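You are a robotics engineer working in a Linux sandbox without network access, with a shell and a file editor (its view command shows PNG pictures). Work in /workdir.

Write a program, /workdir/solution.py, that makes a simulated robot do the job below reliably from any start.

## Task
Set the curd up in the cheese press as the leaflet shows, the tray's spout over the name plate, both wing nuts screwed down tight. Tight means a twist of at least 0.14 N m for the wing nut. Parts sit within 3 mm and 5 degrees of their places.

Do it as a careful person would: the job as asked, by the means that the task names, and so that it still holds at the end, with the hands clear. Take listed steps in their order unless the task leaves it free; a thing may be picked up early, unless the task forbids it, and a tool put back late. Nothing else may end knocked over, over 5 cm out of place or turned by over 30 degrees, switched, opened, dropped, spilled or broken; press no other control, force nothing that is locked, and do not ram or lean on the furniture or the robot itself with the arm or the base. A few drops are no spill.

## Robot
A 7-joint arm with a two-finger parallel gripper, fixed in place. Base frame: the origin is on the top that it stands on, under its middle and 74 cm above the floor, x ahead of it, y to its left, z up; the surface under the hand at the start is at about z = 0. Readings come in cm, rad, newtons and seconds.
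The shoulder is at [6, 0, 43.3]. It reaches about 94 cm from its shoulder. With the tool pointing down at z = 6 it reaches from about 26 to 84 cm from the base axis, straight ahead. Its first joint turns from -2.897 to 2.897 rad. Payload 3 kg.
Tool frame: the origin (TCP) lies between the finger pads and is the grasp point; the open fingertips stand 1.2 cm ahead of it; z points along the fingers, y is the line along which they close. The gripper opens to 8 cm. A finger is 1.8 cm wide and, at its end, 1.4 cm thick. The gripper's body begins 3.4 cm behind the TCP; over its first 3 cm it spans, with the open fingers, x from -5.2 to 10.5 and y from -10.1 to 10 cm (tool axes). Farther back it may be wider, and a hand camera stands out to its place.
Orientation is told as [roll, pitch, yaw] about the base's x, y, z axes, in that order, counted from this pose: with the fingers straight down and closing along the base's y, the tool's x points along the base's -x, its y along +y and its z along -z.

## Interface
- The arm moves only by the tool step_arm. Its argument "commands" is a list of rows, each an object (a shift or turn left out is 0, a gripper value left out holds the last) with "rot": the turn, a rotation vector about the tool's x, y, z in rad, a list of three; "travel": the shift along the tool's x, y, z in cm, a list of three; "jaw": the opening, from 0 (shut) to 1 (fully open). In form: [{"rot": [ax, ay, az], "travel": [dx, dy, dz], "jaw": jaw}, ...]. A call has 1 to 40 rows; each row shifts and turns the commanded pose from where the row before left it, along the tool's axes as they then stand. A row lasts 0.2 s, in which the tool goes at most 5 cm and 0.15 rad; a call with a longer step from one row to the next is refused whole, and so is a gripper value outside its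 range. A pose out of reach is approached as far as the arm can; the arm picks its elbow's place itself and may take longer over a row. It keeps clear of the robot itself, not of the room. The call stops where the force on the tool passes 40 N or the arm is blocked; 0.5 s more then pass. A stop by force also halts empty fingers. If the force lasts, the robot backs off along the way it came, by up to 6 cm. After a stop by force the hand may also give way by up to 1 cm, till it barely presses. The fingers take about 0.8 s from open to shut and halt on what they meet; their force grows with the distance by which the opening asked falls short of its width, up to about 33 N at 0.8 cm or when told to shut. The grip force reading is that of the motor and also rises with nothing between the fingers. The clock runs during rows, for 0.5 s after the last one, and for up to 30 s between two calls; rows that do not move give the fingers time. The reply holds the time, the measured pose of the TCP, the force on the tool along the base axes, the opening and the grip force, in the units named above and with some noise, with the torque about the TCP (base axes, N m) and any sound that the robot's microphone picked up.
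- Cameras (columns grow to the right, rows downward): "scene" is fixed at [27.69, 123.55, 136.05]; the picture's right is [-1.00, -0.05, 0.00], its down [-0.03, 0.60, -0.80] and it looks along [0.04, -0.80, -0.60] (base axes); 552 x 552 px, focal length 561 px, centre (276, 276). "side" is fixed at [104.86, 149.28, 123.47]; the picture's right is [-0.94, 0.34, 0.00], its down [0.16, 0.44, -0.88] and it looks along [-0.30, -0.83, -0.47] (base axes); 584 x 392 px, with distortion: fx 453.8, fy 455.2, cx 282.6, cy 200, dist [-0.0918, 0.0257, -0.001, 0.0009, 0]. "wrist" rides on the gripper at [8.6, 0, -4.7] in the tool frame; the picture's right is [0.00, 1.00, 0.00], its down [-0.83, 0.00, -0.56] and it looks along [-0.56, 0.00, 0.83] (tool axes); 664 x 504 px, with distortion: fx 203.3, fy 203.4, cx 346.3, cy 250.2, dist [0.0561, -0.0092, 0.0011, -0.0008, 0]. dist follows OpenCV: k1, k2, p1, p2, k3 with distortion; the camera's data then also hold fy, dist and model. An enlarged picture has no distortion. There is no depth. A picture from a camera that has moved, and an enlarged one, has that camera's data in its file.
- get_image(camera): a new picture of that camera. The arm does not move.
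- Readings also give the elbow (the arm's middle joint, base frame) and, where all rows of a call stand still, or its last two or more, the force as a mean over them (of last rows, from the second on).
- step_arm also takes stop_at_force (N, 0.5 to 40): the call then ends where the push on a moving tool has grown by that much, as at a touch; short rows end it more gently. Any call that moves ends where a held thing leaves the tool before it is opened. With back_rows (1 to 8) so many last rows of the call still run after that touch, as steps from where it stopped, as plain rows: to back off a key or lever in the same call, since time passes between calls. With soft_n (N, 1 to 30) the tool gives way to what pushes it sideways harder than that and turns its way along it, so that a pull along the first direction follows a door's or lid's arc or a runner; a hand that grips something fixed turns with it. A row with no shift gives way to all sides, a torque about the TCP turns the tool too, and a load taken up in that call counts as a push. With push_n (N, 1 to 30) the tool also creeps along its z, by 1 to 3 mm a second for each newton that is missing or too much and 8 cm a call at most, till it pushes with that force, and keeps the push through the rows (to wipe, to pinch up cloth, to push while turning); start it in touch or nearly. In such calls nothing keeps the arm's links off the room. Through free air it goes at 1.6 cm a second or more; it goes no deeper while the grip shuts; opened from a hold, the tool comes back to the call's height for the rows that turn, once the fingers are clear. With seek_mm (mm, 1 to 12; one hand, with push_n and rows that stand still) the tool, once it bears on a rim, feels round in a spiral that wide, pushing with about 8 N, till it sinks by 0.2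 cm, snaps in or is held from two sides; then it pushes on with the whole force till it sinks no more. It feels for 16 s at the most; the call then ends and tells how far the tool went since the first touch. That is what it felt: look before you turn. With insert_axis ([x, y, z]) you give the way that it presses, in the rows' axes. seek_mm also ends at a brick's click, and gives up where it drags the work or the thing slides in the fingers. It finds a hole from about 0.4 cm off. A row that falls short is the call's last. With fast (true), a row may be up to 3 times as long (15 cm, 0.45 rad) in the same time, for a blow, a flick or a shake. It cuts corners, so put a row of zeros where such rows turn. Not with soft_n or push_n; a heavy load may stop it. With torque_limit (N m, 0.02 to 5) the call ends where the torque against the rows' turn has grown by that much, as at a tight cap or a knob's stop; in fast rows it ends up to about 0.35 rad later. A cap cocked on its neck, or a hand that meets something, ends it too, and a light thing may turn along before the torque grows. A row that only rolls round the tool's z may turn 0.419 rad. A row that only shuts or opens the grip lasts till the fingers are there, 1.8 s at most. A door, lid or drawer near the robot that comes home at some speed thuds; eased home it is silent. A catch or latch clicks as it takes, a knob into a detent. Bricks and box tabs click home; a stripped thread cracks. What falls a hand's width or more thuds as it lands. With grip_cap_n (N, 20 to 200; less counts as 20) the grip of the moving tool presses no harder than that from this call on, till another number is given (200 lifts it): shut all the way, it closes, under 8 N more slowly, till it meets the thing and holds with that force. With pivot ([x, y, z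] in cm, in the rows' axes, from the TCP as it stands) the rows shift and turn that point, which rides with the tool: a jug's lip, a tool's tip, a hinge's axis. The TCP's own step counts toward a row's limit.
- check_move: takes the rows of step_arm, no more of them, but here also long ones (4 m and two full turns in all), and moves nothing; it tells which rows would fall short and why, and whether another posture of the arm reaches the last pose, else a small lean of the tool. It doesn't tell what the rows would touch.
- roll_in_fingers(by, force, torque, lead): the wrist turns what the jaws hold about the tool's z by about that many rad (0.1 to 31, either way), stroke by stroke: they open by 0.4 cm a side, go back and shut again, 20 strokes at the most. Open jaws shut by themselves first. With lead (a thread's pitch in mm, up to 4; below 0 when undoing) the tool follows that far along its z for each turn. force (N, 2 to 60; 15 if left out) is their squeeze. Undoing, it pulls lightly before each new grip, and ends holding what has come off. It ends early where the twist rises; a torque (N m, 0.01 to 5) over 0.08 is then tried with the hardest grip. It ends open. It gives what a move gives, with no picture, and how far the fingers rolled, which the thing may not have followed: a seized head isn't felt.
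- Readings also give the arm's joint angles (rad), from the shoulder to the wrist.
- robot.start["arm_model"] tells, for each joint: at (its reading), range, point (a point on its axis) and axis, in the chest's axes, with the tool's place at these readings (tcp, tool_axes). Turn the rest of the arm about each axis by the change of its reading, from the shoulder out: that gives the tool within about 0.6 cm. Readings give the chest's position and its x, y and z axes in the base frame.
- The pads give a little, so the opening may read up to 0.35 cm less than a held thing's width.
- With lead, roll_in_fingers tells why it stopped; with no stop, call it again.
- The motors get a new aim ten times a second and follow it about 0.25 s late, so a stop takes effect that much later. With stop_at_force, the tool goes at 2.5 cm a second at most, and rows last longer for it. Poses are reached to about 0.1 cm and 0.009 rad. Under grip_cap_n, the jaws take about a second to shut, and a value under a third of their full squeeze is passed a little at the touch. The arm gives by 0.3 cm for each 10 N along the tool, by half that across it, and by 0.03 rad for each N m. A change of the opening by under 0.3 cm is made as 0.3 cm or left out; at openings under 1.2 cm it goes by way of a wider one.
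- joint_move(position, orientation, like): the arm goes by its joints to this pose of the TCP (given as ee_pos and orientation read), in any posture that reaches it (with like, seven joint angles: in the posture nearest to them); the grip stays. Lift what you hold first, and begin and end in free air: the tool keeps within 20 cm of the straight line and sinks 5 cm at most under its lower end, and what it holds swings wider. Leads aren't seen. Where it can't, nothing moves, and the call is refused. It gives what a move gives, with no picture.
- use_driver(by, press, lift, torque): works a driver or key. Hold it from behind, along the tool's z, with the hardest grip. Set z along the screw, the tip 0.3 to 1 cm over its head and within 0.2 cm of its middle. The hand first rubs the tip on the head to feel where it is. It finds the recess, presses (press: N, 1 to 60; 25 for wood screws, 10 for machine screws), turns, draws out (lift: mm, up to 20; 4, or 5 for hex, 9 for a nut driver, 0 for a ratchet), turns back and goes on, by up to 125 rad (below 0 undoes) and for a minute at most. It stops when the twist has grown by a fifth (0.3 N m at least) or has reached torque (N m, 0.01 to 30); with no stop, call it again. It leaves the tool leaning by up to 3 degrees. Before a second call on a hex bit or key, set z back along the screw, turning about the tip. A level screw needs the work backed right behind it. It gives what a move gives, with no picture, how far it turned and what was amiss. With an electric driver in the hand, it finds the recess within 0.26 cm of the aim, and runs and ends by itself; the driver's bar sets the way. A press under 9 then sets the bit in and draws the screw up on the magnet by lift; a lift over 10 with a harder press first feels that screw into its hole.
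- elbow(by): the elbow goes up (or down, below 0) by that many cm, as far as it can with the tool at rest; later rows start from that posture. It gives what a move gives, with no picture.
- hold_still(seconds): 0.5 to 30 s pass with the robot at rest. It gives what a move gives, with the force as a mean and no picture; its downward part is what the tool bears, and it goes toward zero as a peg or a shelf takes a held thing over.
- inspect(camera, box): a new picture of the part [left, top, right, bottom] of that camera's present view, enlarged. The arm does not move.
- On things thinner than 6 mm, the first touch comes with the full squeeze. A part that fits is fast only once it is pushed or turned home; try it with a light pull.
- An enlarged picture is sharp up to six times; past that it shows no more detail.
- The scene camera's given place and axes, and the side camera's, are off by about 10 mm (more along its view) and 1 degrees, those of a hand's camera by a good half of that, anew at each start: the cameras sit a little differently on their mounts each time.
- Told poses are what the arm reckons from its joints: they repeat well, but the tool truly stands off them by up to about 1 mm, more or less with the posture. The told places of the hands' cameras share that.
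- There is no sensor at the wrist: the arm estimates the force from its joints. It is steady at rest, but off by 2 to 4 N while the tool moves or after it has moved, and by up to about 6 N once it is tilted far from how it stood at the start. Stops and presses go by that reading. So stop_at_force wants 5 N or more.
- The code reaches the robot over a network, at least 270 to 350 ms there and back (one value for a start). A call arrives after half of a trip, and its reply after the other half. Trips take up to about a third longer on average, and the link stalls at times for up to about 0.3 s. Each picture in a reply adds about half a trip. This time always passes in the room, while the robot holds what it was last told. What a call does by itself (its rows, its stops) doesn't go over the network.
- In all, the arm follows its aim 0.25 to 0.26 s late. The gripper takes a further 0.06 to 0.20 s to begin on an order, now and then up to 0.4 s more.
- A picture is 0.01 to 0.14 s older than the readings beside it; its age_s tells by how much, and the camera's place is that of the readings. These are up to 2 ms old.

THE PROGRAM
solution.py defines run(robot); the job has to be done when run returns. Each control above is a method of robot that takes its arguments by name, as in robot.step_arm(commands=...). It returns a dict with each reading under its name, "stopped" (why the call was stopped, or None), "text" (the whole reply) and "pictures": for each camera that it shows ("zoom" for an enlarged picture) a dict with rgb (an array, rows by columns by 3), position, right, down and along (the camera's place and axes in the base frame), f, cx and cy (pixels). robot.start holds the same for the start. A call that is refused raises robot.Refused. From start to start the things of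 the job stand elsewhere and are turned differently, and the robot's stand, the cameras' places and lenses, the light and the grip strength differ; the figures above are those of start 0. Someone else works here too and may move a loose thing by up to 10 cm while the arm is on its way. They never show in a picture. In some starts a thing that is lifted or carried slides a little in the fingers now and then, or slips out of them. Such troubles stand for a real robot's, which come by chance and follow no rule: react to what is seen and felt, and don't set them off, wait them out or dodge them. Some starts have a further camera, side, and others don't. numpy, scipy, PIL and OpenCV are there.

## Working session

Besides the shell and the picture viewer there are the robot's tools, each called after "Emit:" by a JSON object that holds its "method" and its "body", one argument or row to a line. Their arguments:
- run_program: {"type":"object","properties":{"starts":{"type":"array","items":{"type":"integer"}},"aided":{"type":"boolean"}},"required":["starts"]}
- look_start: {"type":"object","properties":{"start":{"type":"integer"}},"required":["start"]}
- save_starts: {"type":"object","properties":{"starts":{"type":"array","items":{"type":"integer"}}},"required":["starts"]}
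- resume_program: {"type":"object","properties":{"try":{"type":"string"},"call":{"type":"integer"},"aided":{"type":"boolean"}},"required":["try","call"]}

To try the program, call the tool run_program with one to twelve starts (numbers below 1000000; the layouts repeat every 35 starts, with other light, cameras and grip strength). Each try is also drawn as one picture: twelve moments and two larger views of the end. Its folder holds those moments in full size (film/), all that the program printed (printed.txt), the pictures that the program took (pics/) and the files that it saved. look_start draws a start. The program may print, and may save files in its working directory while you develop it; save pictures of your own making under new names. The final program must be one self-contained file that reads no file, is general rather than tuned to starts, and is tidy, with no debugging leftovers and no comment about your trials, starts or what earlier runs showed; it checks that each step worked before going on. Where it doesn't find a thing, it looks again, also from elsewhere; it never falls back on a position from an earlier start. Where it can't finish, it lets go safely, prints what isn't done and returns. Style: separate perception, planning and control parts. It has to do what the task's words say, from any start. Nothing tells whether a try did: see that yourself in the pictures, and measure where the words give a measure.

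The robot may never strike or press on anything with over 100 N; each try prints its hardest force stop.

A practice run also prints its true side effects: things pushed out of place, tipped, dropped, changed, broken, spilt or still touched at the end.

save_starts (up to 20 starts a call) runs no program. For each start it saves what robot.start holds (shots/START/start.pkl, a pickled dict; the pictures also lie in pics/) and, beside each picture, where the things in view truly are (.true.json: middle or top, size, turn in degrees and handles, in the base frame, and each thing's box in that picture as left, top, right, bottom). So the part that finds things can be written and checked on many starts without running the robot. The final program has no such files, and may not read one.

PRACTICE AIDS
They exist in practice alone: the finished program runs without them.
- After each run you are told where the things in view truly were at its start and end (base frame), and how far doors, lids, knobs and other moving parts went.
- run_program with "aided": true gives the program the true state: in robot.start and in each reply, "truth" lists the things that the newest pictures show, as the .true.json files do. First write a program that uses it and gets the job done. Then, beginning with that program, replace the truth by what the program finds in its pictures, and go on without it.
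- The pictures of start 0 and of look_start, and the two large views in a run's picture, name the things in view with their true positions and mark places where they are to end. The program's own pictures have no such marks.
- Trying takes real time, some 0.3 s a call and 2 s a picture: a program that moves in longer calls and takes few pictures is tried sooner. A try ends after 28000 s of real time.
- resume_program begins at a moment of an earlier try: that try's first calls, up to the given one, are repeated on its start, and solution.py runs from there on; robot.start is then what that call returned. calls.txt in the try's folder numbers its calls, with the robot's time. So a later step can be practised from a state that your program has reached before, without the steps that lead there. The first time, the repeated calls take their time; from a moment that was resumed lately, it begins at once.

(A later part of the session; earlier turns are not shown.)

View /tmp/a.png

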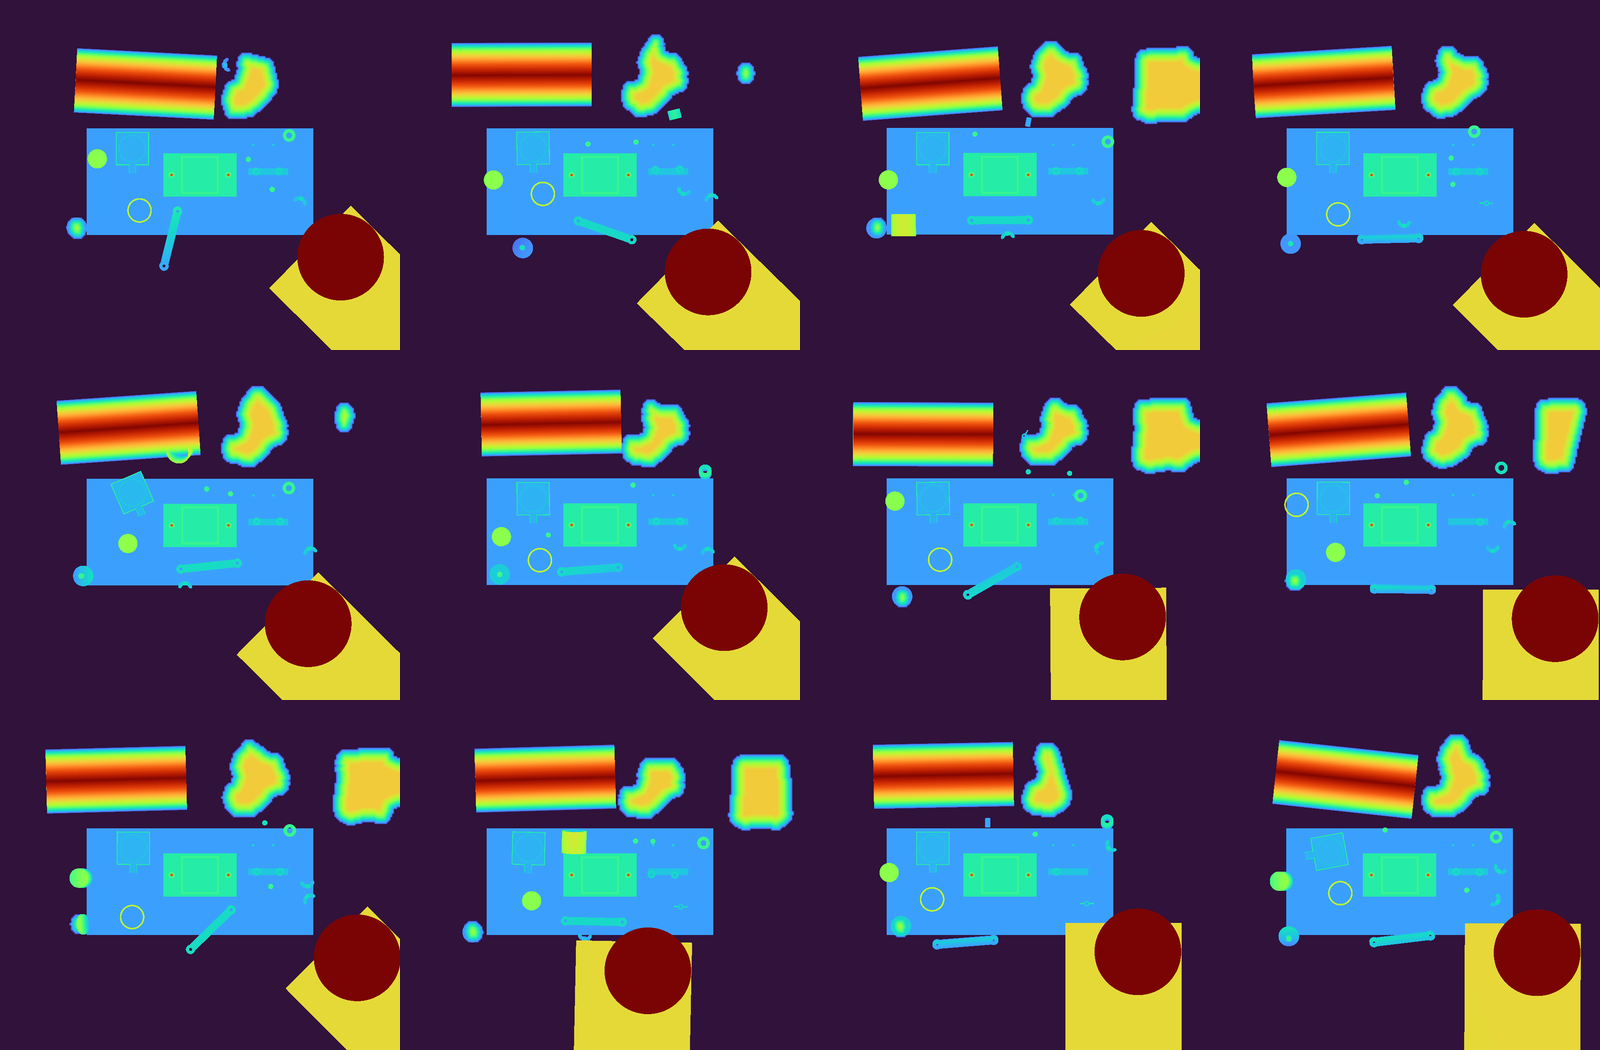

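```bash
cd /workdir; ls; wc -l src/*.py; cat src/a_geometry.py
```

```text
__pycache__
ba.py
cal1.pkl
cal1.py
cal2.py
cal3.pkl
cal3.py
col.pkl
dev.py
dv.py
gt.py
kin_test.py
meas1.py
meas2.py
meas3.py
meas4.py
meas5.py
mont.py
mounts.pkl
pics
runs
shots
show.py
solution.py
src
start0
summ.py
t1.py
t2.py
t3.py
t4.py
t5.py
t6.py
tri_f.py
truth.py
worlds.pkl
xl.py
xl2.py
xl3.py
  314 src/a_geometry.py
  154 src/b_shapes.py
  111 src/b_z_kinds.py
  190 src/c_view.py
  277 src/d_search.py
  181 src/e_arm.py
 1227 total
"""Sets the curd up in the cheese press as the leaflet shows.

Lengths are in cm and angles in rad. The file has five parts: geometry, the shapes
of the things, perception, planning and control.
"""
import dataclasses
import functools
import itertools

import cv2
import numpy as np
from scipy import ndimage
from scipy.spatial import ConvexHull
from scipy.spatial.transform import Rotation

# ======================================================================================
# Geometry
# ======================================================================================

X, Y, Z = np.eye(3)
DEG = np.pi / 180
FINGERS_DOWN = np.diag([-1.0, 1.0, -1.0])


def unit(v):
    v = np.asarray(v, float)
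    return v / np.maximum(np.linalg.norm(v, axis=-1, keepdims=True), 1e-12)


def turn(rotvec):
    return cv2.Rodrigues(np.asarray(rotvec, float))[0]


def rotvec(matrix):
    return Rotation.from_matrix(matrix).as_rotvec()


def angle(a, b):
    return float(np.arctan2(np.linalg.norm(np.cross(a, b)), np.dot(a, b)))


def swing(a, b):
    """The smallest rotation that takes direction a to direction b."""
    axis = np.cross(a, b)
    if np.linalg.norm(axis) < 1e-9:
        axis = np.cross(a, X if abs(a[0]) < 0.9 else Y)
    return turn(unit(axis) * angle(a, b))


def tool_axes(yaw, tilt=0.0):
    """Fingers down, turned by yaw, then tilted about the line along which they close.

    A positive tilt raises the hand's camera.
    """
    return turn(Z * yaw) @ FINGERS_DOWN @ turn(Y * tilt)


def yaws(count, whole=2 * np.pi):
    return np.array([turn(Z * whole * k / count) for k in range(count)])


class Pose:
    def __init__(self, p=(0.0, 0.0, 0.0), R=None):
        self.p = np.array(p, float)
        self.R = np.eye(3) if R is None else np.array(R, float)

    def __matmul__(self, other):
        return Pose(self.p + self.R @ other.p, self.R @ other.R)

    def __call__(self, points):
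        return np.asarray(points, float) @ self.R.T + self.p

    def local(self, points):
        return (np.asarray(points, float) - self.p) @ self.R

    def inv(self):
        return Pose(-self.p @ self.R, self.R.T)

    def shifted(self, by):
        return Pose(self.p + by, self.R)

    def nudged(self, twist):
        """Shifted by twist[:3] and turned about its own origin by twist[3:] (outer axes)."""
        return Pose(self.p + twist[:3], turn(twist[3:]) @ self.R)

    def twist_from(self, other):
        return np.r_[self.p - other.p, rotvec(self.R @ other.R.T)]

    def towards(self, other, share):
        return self.nudged(share * other.twist_from(self))

    @property
    def axis(self):
        return self.R[:, 2]


class Tube:
    """An upright cylinder, with a bore if one is given."""

    def __init__(self, radius, bottom, top, bore=0.0, at=(0.0, 0.0)):
        self.radius, self.bottom, self.top, self.bore = radius, bottom, top, bore
        self.at = np.array(at, float)
        a = np.linspace(0, 2 * np.pi, 24, endpoint=False)
        rim = self.at + radius * np.c_[np.cos(a), np.sin(a)]
        self.corners = np.vstack([np.c_[rim, np.full(len(a), z)] for z in (bottom, top)])

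    def distance(self, points):
        r = np.linalg.norm(points[..., :2] - self.at, axis=-1)
        side = np.maximum(r - self.radius, self.bore - r) if self.bore else r - self.radius
        end = np.maximum(points[..., 2] - self.top, self.bottom - points[..., 2])
        outside = np.hypot(np.maximum(side, 0), np.maximum(end, 0))
        return outside + np.minimum(np.maximum(side, end), 0)

    def entry(self, points, ray, skin):
        """How many lengths of each ray lie between its point and the solid under its skin."""
        dz = np.where(np.abs(ray[:, 2]) < 1e-9, 1e-9, ray[:, 2])
        t0, t1 = (self.bottom + skin - points[:, 2]) / dz, (self.top - skin - points[:, 2]) / dz
        enter, leave = self._crossing(points, ray, self.radius - skin)
        enter = np.maximum(np.maximum(enter, np.minimum(t0, t1)), 0)
        leave = np.minimum(leave, np.maximum(t0, t1))
        if self.bore:
            bore_in, bore_out = self._crossing(points, ray, self.bore + skin)
            enter = np.where((bore_in <= enter) & (enter < bore_out), bore_out, enter)
        return np.where(enter < leave, enter, np.inf)

    def _crossing(self, points, ray, radius):
        q = points[:, :2] - self.at
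        a = (ray[:, :2] ** 2).sum(1) + 1e-12
        b = (q * ray[:, :2]).sum(1)
        root = np.sqrt(np.maximum(b * b - a * ((q ** 2).sum(1) - radius ** 2), 0))
        return (-b - root) / a, (-b + root) / a


class Hull:
    """The convex body spanned by some corners."""

    def __init__(self, corners):
        self.corners = np.array(corners, float)
        self.planes = np.unique(ConvexHull(self.corners).equations.round(6), axis=0)

    def distance(self, points):
        return (points @ self.planes[:, :3].T + self.planes[:, 3]).max(-1)

    def entry(self, points, ray, skin):
        height = points @ self.planes[:, :3].T + self.planes[:, 3] + skin
        rate = ray @ self.planes[:, :3].T
        rate = np.where(np.abs(rate) < 1e-9, 1e-9, rate)
        t = -height / rate
        enter = np.maximum(np.where(rate < 0, t, 0).max(1), 0)
        return np.where(enter < np.where(rate > 0, t, np.inf).min(1), enter, np.inf)


def box(xs, ys, zs):
    return Hull(list(itertools.product(xs, ys, zs)))


def loop(corners):
    return list(zip(corners, list(corners[1:]) + [corners[0]]))


def rectangle(half_x, half_y, z):
    return loop([(-half_x, -half_y, z), (half_x, -half_y, z),
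                 (half_x, half_y, z), (-half_x, half_y, z)])


class Shape:
    """A thing's solid pieces, and the edges by which a picture shows it.

    lines are pairs of ends; rings are (radius, z, x, y); walls are upright cylinders
    (radius, bottom, top, x, y), whose outline depends on where they are seen from.
    A coil has no steady edges, and is known by the outline of its colour alone.
    """

    def __init__(self, solids, lines=(), rings=(), walls=(), step=0.2, coil=False):
        self.solids, self.step, self.coil = solids, step, coil
        points, tangents = [np.zeros((0, 3))], [np.zeros((0, 3))]
        for a, b in np.array(lines, float).reshape(-1, 2, 3):
            shares = self._shares(np.linalg.norm(b - a))
            points.append(a + shares[:, None] * (b - a))
            tangents.append(np.tile(unit(b - a), (len(shares), 1)))
        for radius, z, x, y in rings:
            a = 2 * np.pi * self._shares(2 * np.pi * radius, least=12)
            points.append(np.c_[x + radius * np.cos(a), y + radius * np.sin(a), z + 0 * a])
            tangents.append(np.c_[-np.sin(a), np.cos(a), 0 * a])
        self.points, self.tangents = np.vstack(points), np.vstack(tangents)
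        self.walls = np.array([(x, y, bottom + share * (top - bottom), radius, side)
                               for radius, bottom, top, x, y in walls for side in (-1, 1)
                               for share in self._shares(top - bottom)]).reshape(-1, 5)
        self.corners = np.vstack([s.corners for s in solids])
        self.middle = (self.corners.min(0) + self.corners.max(0)) / 2
        self.reach = np.linalg.norm(self.corners - self.middle, axis=1).max()

    def _shares(self, length, least=1):
        count = max(least, int(round(length / self.step)))
        return (np.arange(count) + 0.5) / count

    def distance(self, points):
        return np.min([s.distance(points) for s in self.solids], axis=0)

    def entry(self, points, rays, skin=0.015):
        return np.min([s.entry(points, rays, skin) for s in self.solids], axis=0)

    def filling(self):
        """Points spread through the solids."""
        low, high = self.corners.min(0), self.corners.max(0)
        points = np.random.default_rng(0).uniform(low, high, (2000, 3))
        return points[self.distance(points) < -0.08][:40]

    def edges(self, eyes, every=1):
        """For each eye: points along the edges, their directions, and which of them it sees."""
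        walls, count = self.walls[::every], len(eyes)
        toward = eyes[:, None, :2] - walls[:, :2]
        a = np.arctan2(toward[..., 1], toward[..., 0]) + walls[:, 4] * np.arccos(np.minimum(
            walls[:, 3] / np.maximum(np.linalg.norm(toward, axis=-1), 1e-6), 1))
        outline = walls[:, :3] + walls[:, 3:4] * np.stack([np.cos(a), np.sin(a), 0 * a], -1)
        points = np.concatenate([np.tile(self.points[::every], (count, 1, 1)), outline], 1)
        tangents = np.vstack([self.tangents[::every], np.tile(Z, (len(walls), 1))])
        flat, rays = points.reshape(-1, 3), (eyes[:, None] - points).reshape(-1, 3)
        seen = self.entry(flat, rays) > 1
        if self.coil:
            seen &= self.entry(flat, -rays) > 1
        return points, tangents, seen.reshape(count, -1)


class Body:
    """A shape at a pose."""

    def __init__(self, shape, pose):
        self.shape, self.pose = shape, pose

    @property
    def middle(self):
        return self.pose(self.shape.middle)

    def distance(self, points):
        return self.shape.distance(self.pose.local(points))

    def hides(self, points, eye, skin=-0.03):
        points = self.pose.local(points)
        return self.shape.entry(points, self.pose.local(eye) - points, skin) < 1

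    @property
    def corners(self):
        return self.pose(self.shape.corners)

    def placed(self, pose):
        return Body(self.shape, pose)



class Relief:
    """How high things stand over the table, as a grid round a centre."""

    CELL, HALF = 0.125, (480, 420)

    def __init__(self, centre):
        self.centre = centre
        self.heights = np.zeros((2 * self.HALF[0], 2 * self.HALF[1]), np.float32)

    def with_bodies(self, bodies):
        relief = Relief(self.centre)
        relief.heights[:] = self.heights
        for body in bodies:
            for solid in body.shape.solids:
                corners = body.pose(solid.corners)
                cells = self.cells(corners)
                low, high = np.maximum(cells.min(0) - 1, 0), cells.max(0) + 2
                window = relief.heights[low[0]:high[0], low[1]:high[1]]
                above = self.places(np.argwhere(np.ones(window.shape)) + low, 60.0)
                down = np.tile(-body.pose.R[2], (len(above), 1))
                top = 60.0 - solid.entry(body.pose.local(above), down, 0.0)
                np.maximum(window, top.reshape(window.shape), out=window)
        return relief

    def cells(self, points):
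        cells = self.centre.local(points)[..., :2] / self.CELL + self.HALF
        return np.clip(cells, 0, np.array(self.heights.shape) - 1).astype(np.int32)

    def places(self, cells, z):
        local = (cells + 0.5 - self.HALF) * self.CELL
        return self.centre(np.concatenate([local, np.full_like(local[..., :1], z)], -1))

    def under(self, points):
        cells = self.cells(points)
        return self.heights[cells[..., 0], cells[..., 1]]

    def landing(self, origin, ray, over):
        """Where a downward ray first comes within over of the top."""
        points = origin + np.arange(4, 120, 0.2)[:, None] * ray
        return points[np.argmax(points[:, 2] - over <= self.under(points))]

    def widened(self):
        """(margin, heights) with everything grown sideways by rising margins."""
        levels, heights = [(0.0, self.heights)], self.heights
        for step in range(1, 13):
            kernel = cv2.MORPH_RECT if step % 2 else cv2.MORPH_CROSS
            heights = cv2.dilate(heights, cv2.getStructuringElement(kernel, (3, 3)))
            if step in (1, 2, 4, 7, 12):
                levels.append((step * self.CELL, heights))
        return levels

    def gaps(self, points):
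        """For sets of points, the least height over each widened top."""
        index = self.cells(points) @ np.array([self.heights.shape[1], 1], np.int32)
        return [(points[..., 2] - heights.take(index)).min(-1) for _, heights in self.widened]

    def clearance(self, points):
        """How far sets of points keep from everything. Room underneath counts double."""
        margins = [margin for margin, _ in self.widened]
        least = [np.maximum(margin, 2 * gap)
                 for margin, gap in zip([-np.inf] + margins, self.gaps(points))]
        return np.minimum(np.min(least, axis=0), margins[-1])
```

```bash
cd /workdir; cat src/b_shapes.py src/b_z_kinds.py
```

```text
# ======================================================================================
# The shapes of the things. A part's origin is the middle of its underside, z its axis.
# The press's origin is on the table under its middle, x toward a post, the name plate
# at -y.
# ======================================================================================

SIDES = (-1, 1)
BOARD_TOP, BED_TOP, RAIL_TOP = 1.2, 3.6, 2.0
POST_X, POST_RADIUS, POST_TOP, THREAD_FOOT = 8.5, 0.395, 18.3, 15.4
THREAD_PITCH_MM = 1.25


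def round_part(radius, height, bore=0.0, mouth=0.0, step=0.1):
    rings = [(r, z, 0, 0) for r in (radius, mouth) if r for z in (0, height)]
    return Shape([Tube(radius, 0, height, bore)], rings=rings,
                 walls=[(radius, 0, height, 0, 0)], step=step)


def tray_shape():
    out, inner, high, gap, lip, end, low = 5.0, 4.72, 2.2, 0.9, 1.15, 7.4, 1.3
    solids = [box((-out, out), (-out, out), (0, 0.3)), box((-out, out), (inner, out), (0, high)),
              Tube(4.2, 0, 0.6, 3.8), box((-lip, lip), (-end, -out), (0, 0.3))]
    lines = [((-lip, -end, 0.3), (lip, -end, 0.3))]
    for s in SIDES:
        solids += [box((s * inner, s * out), (-out, out), (0, high)),
                   box((s * gap, s * out), (-out, -inner), (0, high)),
                   box((s * gap, s * lip), (-end, -out), (0, low))]
        lines += [((s * w, -out, low), (s * w, -end, low)) for w in (gap, lip)]
        for w in (out, inner):
            lines += [((0, w, high), (s * w, w, high)), ((s * w, w, high), (s * w, -w, high)),
                      ((s * w, -w, high), (s * gap, -w, high))]
    return Shape(solids, lines, [(3.8, 0.6, 0, 0), (4.2, 0.6, 0, 0)], step=0.25)


def crossbar_shape():
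    half, high, boss = 1.2, 1.4, 1.4
    solids = [box((-7.6, 7.6), (-half, half), (0.05, high - 0.05))]
    solids += [Tube(boss, 0, high, 0.46, (s * POST_X, 0)) for s in SIDES]
    lines = [((-7.6, s * half, z), (7.6, s * half, z)) for s in SIDES for z in (0.07, high - 0.07)]
    rings = [(r, z, s * POST_X, 0) for s in SIDES for r in (boss, 0.54) for z in (0, high)]
    return Shape(solids, lines, rings, [(boss, 0, high, s * POST_X, 0) for s in SIDES])


def wing_nut_shape():
    radius, high, half = 0.825, 1.2, 0.178
    wing = [(0.7, 0.2), (1.5, 0.5), (2.1, 1.4), (2.0, 2.1), (1.3, 2.1), (0.7, 1.25)]
    solids, lines = [Tube(radius, 0, high, 0.42)], []
    for s in SIDES:
        solids.append(Hull([(s * x, t * half, z) for x, z in wing for t in SIDES]))
        lines += [((s * a[0], t * half, a[1]), (s * b[0], t * half, b[1]))
                  for a, b in zip(wing, wing[1:]) for t in SIDES]
        lines += [((s * x, -half, z), (s * x, half, z)) for x, z in wing[1:5]]
    rings = [(r, z, 0, 0) for r in (radius, 0.48) for z in (0, high)]
    return Shape(solids, lines, rings, [(radius, 0, high, 0, 0)], step=0.08)


def press_shape():
    out, inner, rim = 5.7, 5.07, 4.11
    solids = [box((-11, 11), (-6.5, 6.5), (BOARD_TOP, BED_TOP - 0.1))]
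    for s in SIDES:
        solids += [box((-out, out), (s * inner, s * out), (BED_TOP - 0.1, rim - 0.1)),
                   box((s * inner, s * out), (-out, out), (BED_TOP - 0.1, rim - 0.1)),
                   Tube(POST_RADIUS, BED_TOP, POST_TOP - 0.1, at=(s * POST_X, 0)),
                   Tube(0.95, BED_TOP, BED_TOP + 0.8, at=(s * POST_X, 0))]
    lines = (rectangle(out, out, rim) + rectangle(5.27, 5.27, rim) + rectangle(out, out, BED_TOP)
             + rectangle(inner, inner, BED_TOP) + rectangle(10.92, 6.42, BED_TOP - 0.08))
    walls = [(POST_RADIUS, BED_TOP + 1.2, POST_TOP - 0.2, s * POST_X, 0) for s in SIDES]
    rings = [(POST_RADIUS, THREAD_FOOT, s * POST_X, 0) for s in SIDES]
    return Shape(solids, lines, rings, walls, step=0.3)


def board_shape():
    solids = [box((-34, 34), (-18, 14), (0, BOARD_TOP)),
              box((14.5, 26.5), (0, 2), (BOARD_TOP, RAIL_TOP))]
    solids += [Tube(0.36, BOARD_TOP, 2.5, at=(x, 9)) for x in (16, 22)]
    corners = [(-33.95, -17.95), (33.95, -17.95), (33.95, 13.95), (-33.95, 13.95)]
    return Shape(solids, loop([(x, y, BOARD_TOP) for x, y in corners]), step=1.0)


def leaflet_shape():
    """A card that leans back from its foot, the middle of which is the origin."""
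    face = [(-21, 0, 0), (21, 0, 0), (21, 9.6, 26.5), (-21, 9.6, 26.5)]
    return Shape([Hull(face + [(-21, 19.3, 0), (21, 19.3, 0)])], loop(face), step=1.0)


TRAY = tray_shape()
CURD = Shape([Tube(2.9, 0.3, 4.5), Tube(2.6, 0, 4.8)], walls=[(2.9, 0.3, 4.5, 0, 0)],
             rings=[(2.9, 0.3, 0, 0), (2.9, 4.5, 0, 0), (2.59, 4.8, 0, 0)])
MOULD = round_part(3.695, 6.6, bore=3.22, mouth=3.35, step=0.25)
FOLLOWER = Shape([Tube(3.08, 0.17, 1.0), Tube(2.9, 0, 1.0), Tube(0.8, 1.0, 3.1)],
                 rings=[(3.08, 0.17, 0, 0), (3.08, 1.0, 0, 0), (0.8, 1.0, 0, 0), (0.6, 3.2, 0, 0)],
                 walls=[(3.08, 0.17, 1.0, 0, 0), (0.8, 1.0, 3.0, 0, 0)], step=0.15)
BLOCK = round_part(1.895, 2.8, bore=0.86, mouth=0.93)
CROSSBAR = crossbar_shape()
SPRING = Shape([Tube(0.79, 0.1, 2.7), Tube(0.68, 0, 2.8)], walls=[(0.79, 0.2, 2.6, 0, 0)],
               rings=[(0.79, 0.07, 0, 0), (0.79, 2.73, 0, 0)], step=0.08, coil=True)
WASHER = round_part(1.2, 0.5, bore=0.44, mouth=0.53, step=0.08)
WING_NUT = wing_nut_shape()
PRESS = press_shape()
POST_TIP = Shape([Tube(POST_RADIUS, -4.5, -0.13)], rings=[(0.27, 0, 0, 0)],
                 walls=[(POST_RADIUS, -4.5, -0.2, 0, 0)], step=0.06)
BOARD = board_shape()
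LEAFLET = leaflet_shape()
TABLE = Shape([box((-300, 300), (-300, 300), (-5, 0))])
ROBOT_STAND = Shape([box((-30, 14.7), (-13.1, 21.7), (6.4, 10)), Tube(8.5, 10, 32, at=(6, 0)),
                     Tube(13, 32, 52, at=(6, 0))])

FINGERTIP_Z = 1.2


def finger_solids(opening):
    solids = []
    for s in SIDES:
        y = s * opening / 2
        pad = [(x, y + s * d, z) for d in (0, 1.4) for w, z in ((0.89, -0.47), (0.89, 0.95),
                                                                 (0.65, FINGERTIP_Z))
               for x in (-w, w)]
        shank = [(x, y + s * d, z) for w, ds, z in ((0.89, (0.8, 1.4), -0.45),
                                                    (1.05, (1.9, 2.6), -2.3))
                 for x in (-w, w) for d in ds]
        root = box((-1.05, 1.05), (y + s * 1.2, y + s * 2.6), (-3.5, -2.3))
        solids += [Hull(pad), Hull(shank), root]
    return solids


def hand_solids():
    lens = Pose([8.85, 0, -6.35], turn(Y * -34 * DEG))
    return [Hull([(x, y, z) for w, z in ((1.9, -3.4), (2.4, -10.5))
                  for x in (-w, w) for y in (-10.2, 10.2)]),
            box((-5.25, -2.0), (-1.75, 1.75), (-8.1, -4.4)),
            Hull(lens(list(itertools.product((-1.25, 1.25), repeat=3)))),
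            Hull([(x, y, z + d) for x, z in ((2.5, -10), (8, -7))
                  for y in (-0.6, 0.6) for d in (-0.7, 0.7)]),
            Tube(3.3, -10.5, -8.8), Tube(4.6, -27, -10.3),
            box((-2.5, 2.5), (-10, 10), (-15.5, -10.5))]



@functools.lru_cache(maxsize=None)
def hand_shape(opening):
    return Shape(finger_solids(opening) + hand_solids()[:2])


def open_fingers_shape(sides):
    """The edges that the hand's camera sees of the fully open fingers."""
    edges = [((0.849, 0.963, -0.38), (0.839, 0.968, 0.95)), ((0.8, 0.823, -0.489), (-0.9, 0.821, -0.49)),
             ((0.847, 1.461, -0.39), (0.832, 1.457, 0.95)), ((0.695, 0.15, 1.178), (0.72, 1.25, 1.174)),
             ((-0.935, 0.1, -0.434), (-0.941, 0.72, -0.447)), ((0.826, 0.1, -0.439), (0.834, 0.75, -0.447)),
             ((-0.951, 0.855, -0.565), (-1.056, 1.574, -1.809)),
             ((0.848, 1.566, -0.444), (1.004, 2.231, -1.683)),
             ((0.865, 0.851, -0.56), (0.953, 1.588, -1.807))]
    cores = [box((-0.7, 0.7), (s * 4.1, s * 5.3), (-0.3, 1.0)) for s in sides]
    return Shape(cores, [(np.array(e) + 4 * Y) * (1, s, 1) for e in edges for s in sides], step=0.06)


def attitudes(*sets):
    """Rotations from sets of (headings, over how many degrees, tilt about x, tilt about y)."""
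    return np.vstack([yaws(count, whole * DEG) @ turn(Y * roll * DEG) @ turn(X * tilt * DEG)
                      for count, whole, tilt, roll in sets])


@dataclasses.dataclass(eq=False)
class Grip:
    """A way to hold a part: the tool's pose on it, the width held and a cost to rank it by."""
    tool: Pose
    width: float
    cost: float
    final: bool


def grips(point, heading, width, tilts, depths, cost=0.0, final=True):
    """Grips that have a point of the part between the pads, depths ahead of the TCP."""
    return [Grip(Pose(np.array(point) - depth * R[:, 2], R), width,
                 cost + 0.5 * (tilt * DEG) ** 2 + 0.6 * (depth - 0.3) ** 2, final)
            for tilt in tilts for depth in depths
            for R in [tool_axes(heading * DEG, tilt * DEG)]]


@dataclasses.dataclass(eq=False)
class Kind:
    """What is known of a sort of part.

    colours: (mean, spread) of log red over green, log blue over green and log brightness,
        all against the grey board.
    attitudes: how it may lie. circles: radii by which it shows where its colour does not.
    turns: how many times a turn about its axis gives the same shape; 0 if it is round.
    reversible: its two ends are alike. settles: the lean (degrees) at which it may be let go.
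    seat: the height of its underside in the finished press. entry: where its guide begins.
    """
    name: str
    shape: Shape
    colours: list
    attitudes: np.ndarray
    grips: list
    seat: float
    entry: float
    circles: tuple = ()
    turns: int = 0
    reversible: bool = True
    settles: float = 20.0
    on_post: bool = False


LEANING = ((1, 360, 0, 0), (8, 360, 11, 0), (12, 360, 22, 0))
LYING = (16, 180, 90, 0)
ALL_TILTS = range(-90, 91, 15)
STEEL = ((0.03, 0.03, 0.1), (0.09, 0.09, 0.7))

TRAY_KIND = Kind(
    "tray", TRAY, [STEEL], attitudes((72, 360, 0, 0)),
    [grip for flip in (0, 180)
     for x, y, heading, cost in ((0, 1, 0, 0), (2.4, -1, 0, 0.3), (-2.4, -1, 0, 0.3),
                                 (1, 0, 90, 0), (-1, 0, 90, 0))
     for grip in grips((x * 4.86 if heading else x, y * 4.86, 1.5), heading + flip, 0.27,
                       (-12, 0, 12), (0.45, 0.6), cost)],
    seat=3.6, entry=4.11, circles=(3.8, 4.2), turns=1, reversible=False, settles=0)
CURD_KIND = Kind(
    "curd", CURD, [((0.06, -0.12, 0.7), (0.05, 0.06, 0.3))], attitudes(*LEANING, LYING),
    grips((0, 0, 3.0), 0, 5.8, ALL_TILTS, (0.3,)) + grips((0, 0, 3.6), 0, 5.8, ALL_TILTS, (0.3,), 0.2),
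    seat=3.9, entry=4.2, settles=10)
MOULD_KIND = Kind(
    "mould", MOULD, [((0.05, -0.01, 0.5), (0.07, 0.06, 0.35))], attitudes(*LEANING, LYING),
    grips((0, 0, 5.0), 0, 7.39, ALL_TILTS, (0.3,)) + grips((0, 0, 5.7), 0, 7.39, ALL_TILTS, (0.3,), 0.2),
    seat=3.9, entry=8.7, settles=10)
FOLLOWER_KIND = Kind(
    "follower", FOLLOWER, [((0.27, -0.31, 0.12), (0.07, 0.08, 0.3))],
    attitudes(*LEANING, (16, 360, 137, 0)),
    grips((0, 0, 2.1), 0, 1.6, range(-40, 41, 10), (0.3, 0.55, 0.8))
    + grips((0, 0, 0.55), 0, 6.16, range(-180, 180, 15), (0.0, 0.6), 0.5, final=False),
    seat=8.7, entry=10.5, reversible=False, settles=60)
BLOCK_KIND = Kind(
    "block", BLOCK, [((0.27, -0.14, -0.5), (0.07, 0.08, 0.3))], attitudes(*LEANING, LYING),
    grips((0, 0, 1.9), 0, 3.79, ALL_TILTS, (0.3,)) + grips((0, 0, 1.4), 0, 3.79, ALL_TILTS, (0.3,), 0.1),
    seat=9.7, entry=11.9, settles=30)
CROSSBAR_KIND = Kind(
    "crossbar", CROSSBAR, [((-0.27, -0.12, -0.1), (0.1, 0.08, 0.4)), ((-0.06, -0.02, 0.55), (0.05, 0.06, 0.25))],
    attitudes((60, 180, 0, 0), (120, 360, 28, 0)),
    [grip for x in (0, 1.2, 2.4, -1.2, -2.4)
     for grip in grips((x, 0, 0.8), 0, 2.4, (-10, 0, 10, 20), (0.4, 0.55), 0.12 * x ** 2)],
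    seat=12.5, entry=POST_TOP, turns=2, settles=0)
SPRING_KIND = Kind(
    "spring", SPRING, [((0.95, -0.17, -0.6), (0.3, 0.15, 0.6))], attitudes(LEANING[0], LYING),
    grips((0, 0, 1.9), 0, 1.6, ALL_TILTS, (0.3, 0.55, 0.75))
    + grips((0, 0, 1.4), 0, 1.6, ALL_TILTS, (0.3, 0.55, 0.75), 0.1),
    seat=13.9, entry=POST_TOP, settles=10, on_post=True)
WASHER_KIND = Kind(
    "washer", WASHER, [STEEL], attitudes(LEANING[0]),
    grips((0, 0, 0.25), 0, 2.4, (-15, 0, 15), (0.35, 0.65, 0.85, 1.03)),
    seat=16.7, entry=POST_TOP, circles=(0.5, 1.2), settles=0, on_post=True)
NUT_KIND = Kind(
    "wing nut", WING_NUT, [((0.28, -0.85, -0.35), (0.1, 0.22, 0.6))],
    attitudes((12, 180, 0, 0), (12, 180, 180, 0), (24, 360, 90, 0), (24, 360, 90, 17),
              (24, 360, 90, -17), (24, 360, 65, 0), (24, 360, 115, 0)),
    grips((0, 0, 0.7), 0, 1.65, (-20, -10, 0, 10, 20), (0.7, 0.85))
    + grips((0, 0, 1.5), 90, 4.2, range(-180, 180, 10), (0.0, 0.3, 0.6), 0.3, final=False),
    seat=POST_TOP - 0.1, entry=POST_TOP, turns=2, reversible=False, on_post=True)

LEAFLET_STEPS = [(TRAY_KIND, 0), (CURD_KIND, 0), (MOULD_KIND, 0), (FOLLOWER_KIND, 0),
                 (BLOCK_KIND, 0), (CROSSBAR_KIND, 0)] + [
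    (kind, side) for kind in (SPRING_KIND, WASHER_KIND, NUT_KIND) for side in SIDES]

YELLOW = [((0.2, -0.8, 0.1), (0.13, 0.3, 0.7))]
GREEN = [((-0.27, -0.14, 0.0), (0.11, 0.12, 0.6))]
PAPER = [((0.05, -0.03, 0.65), (0.06, 0.07, 0.35))]
```

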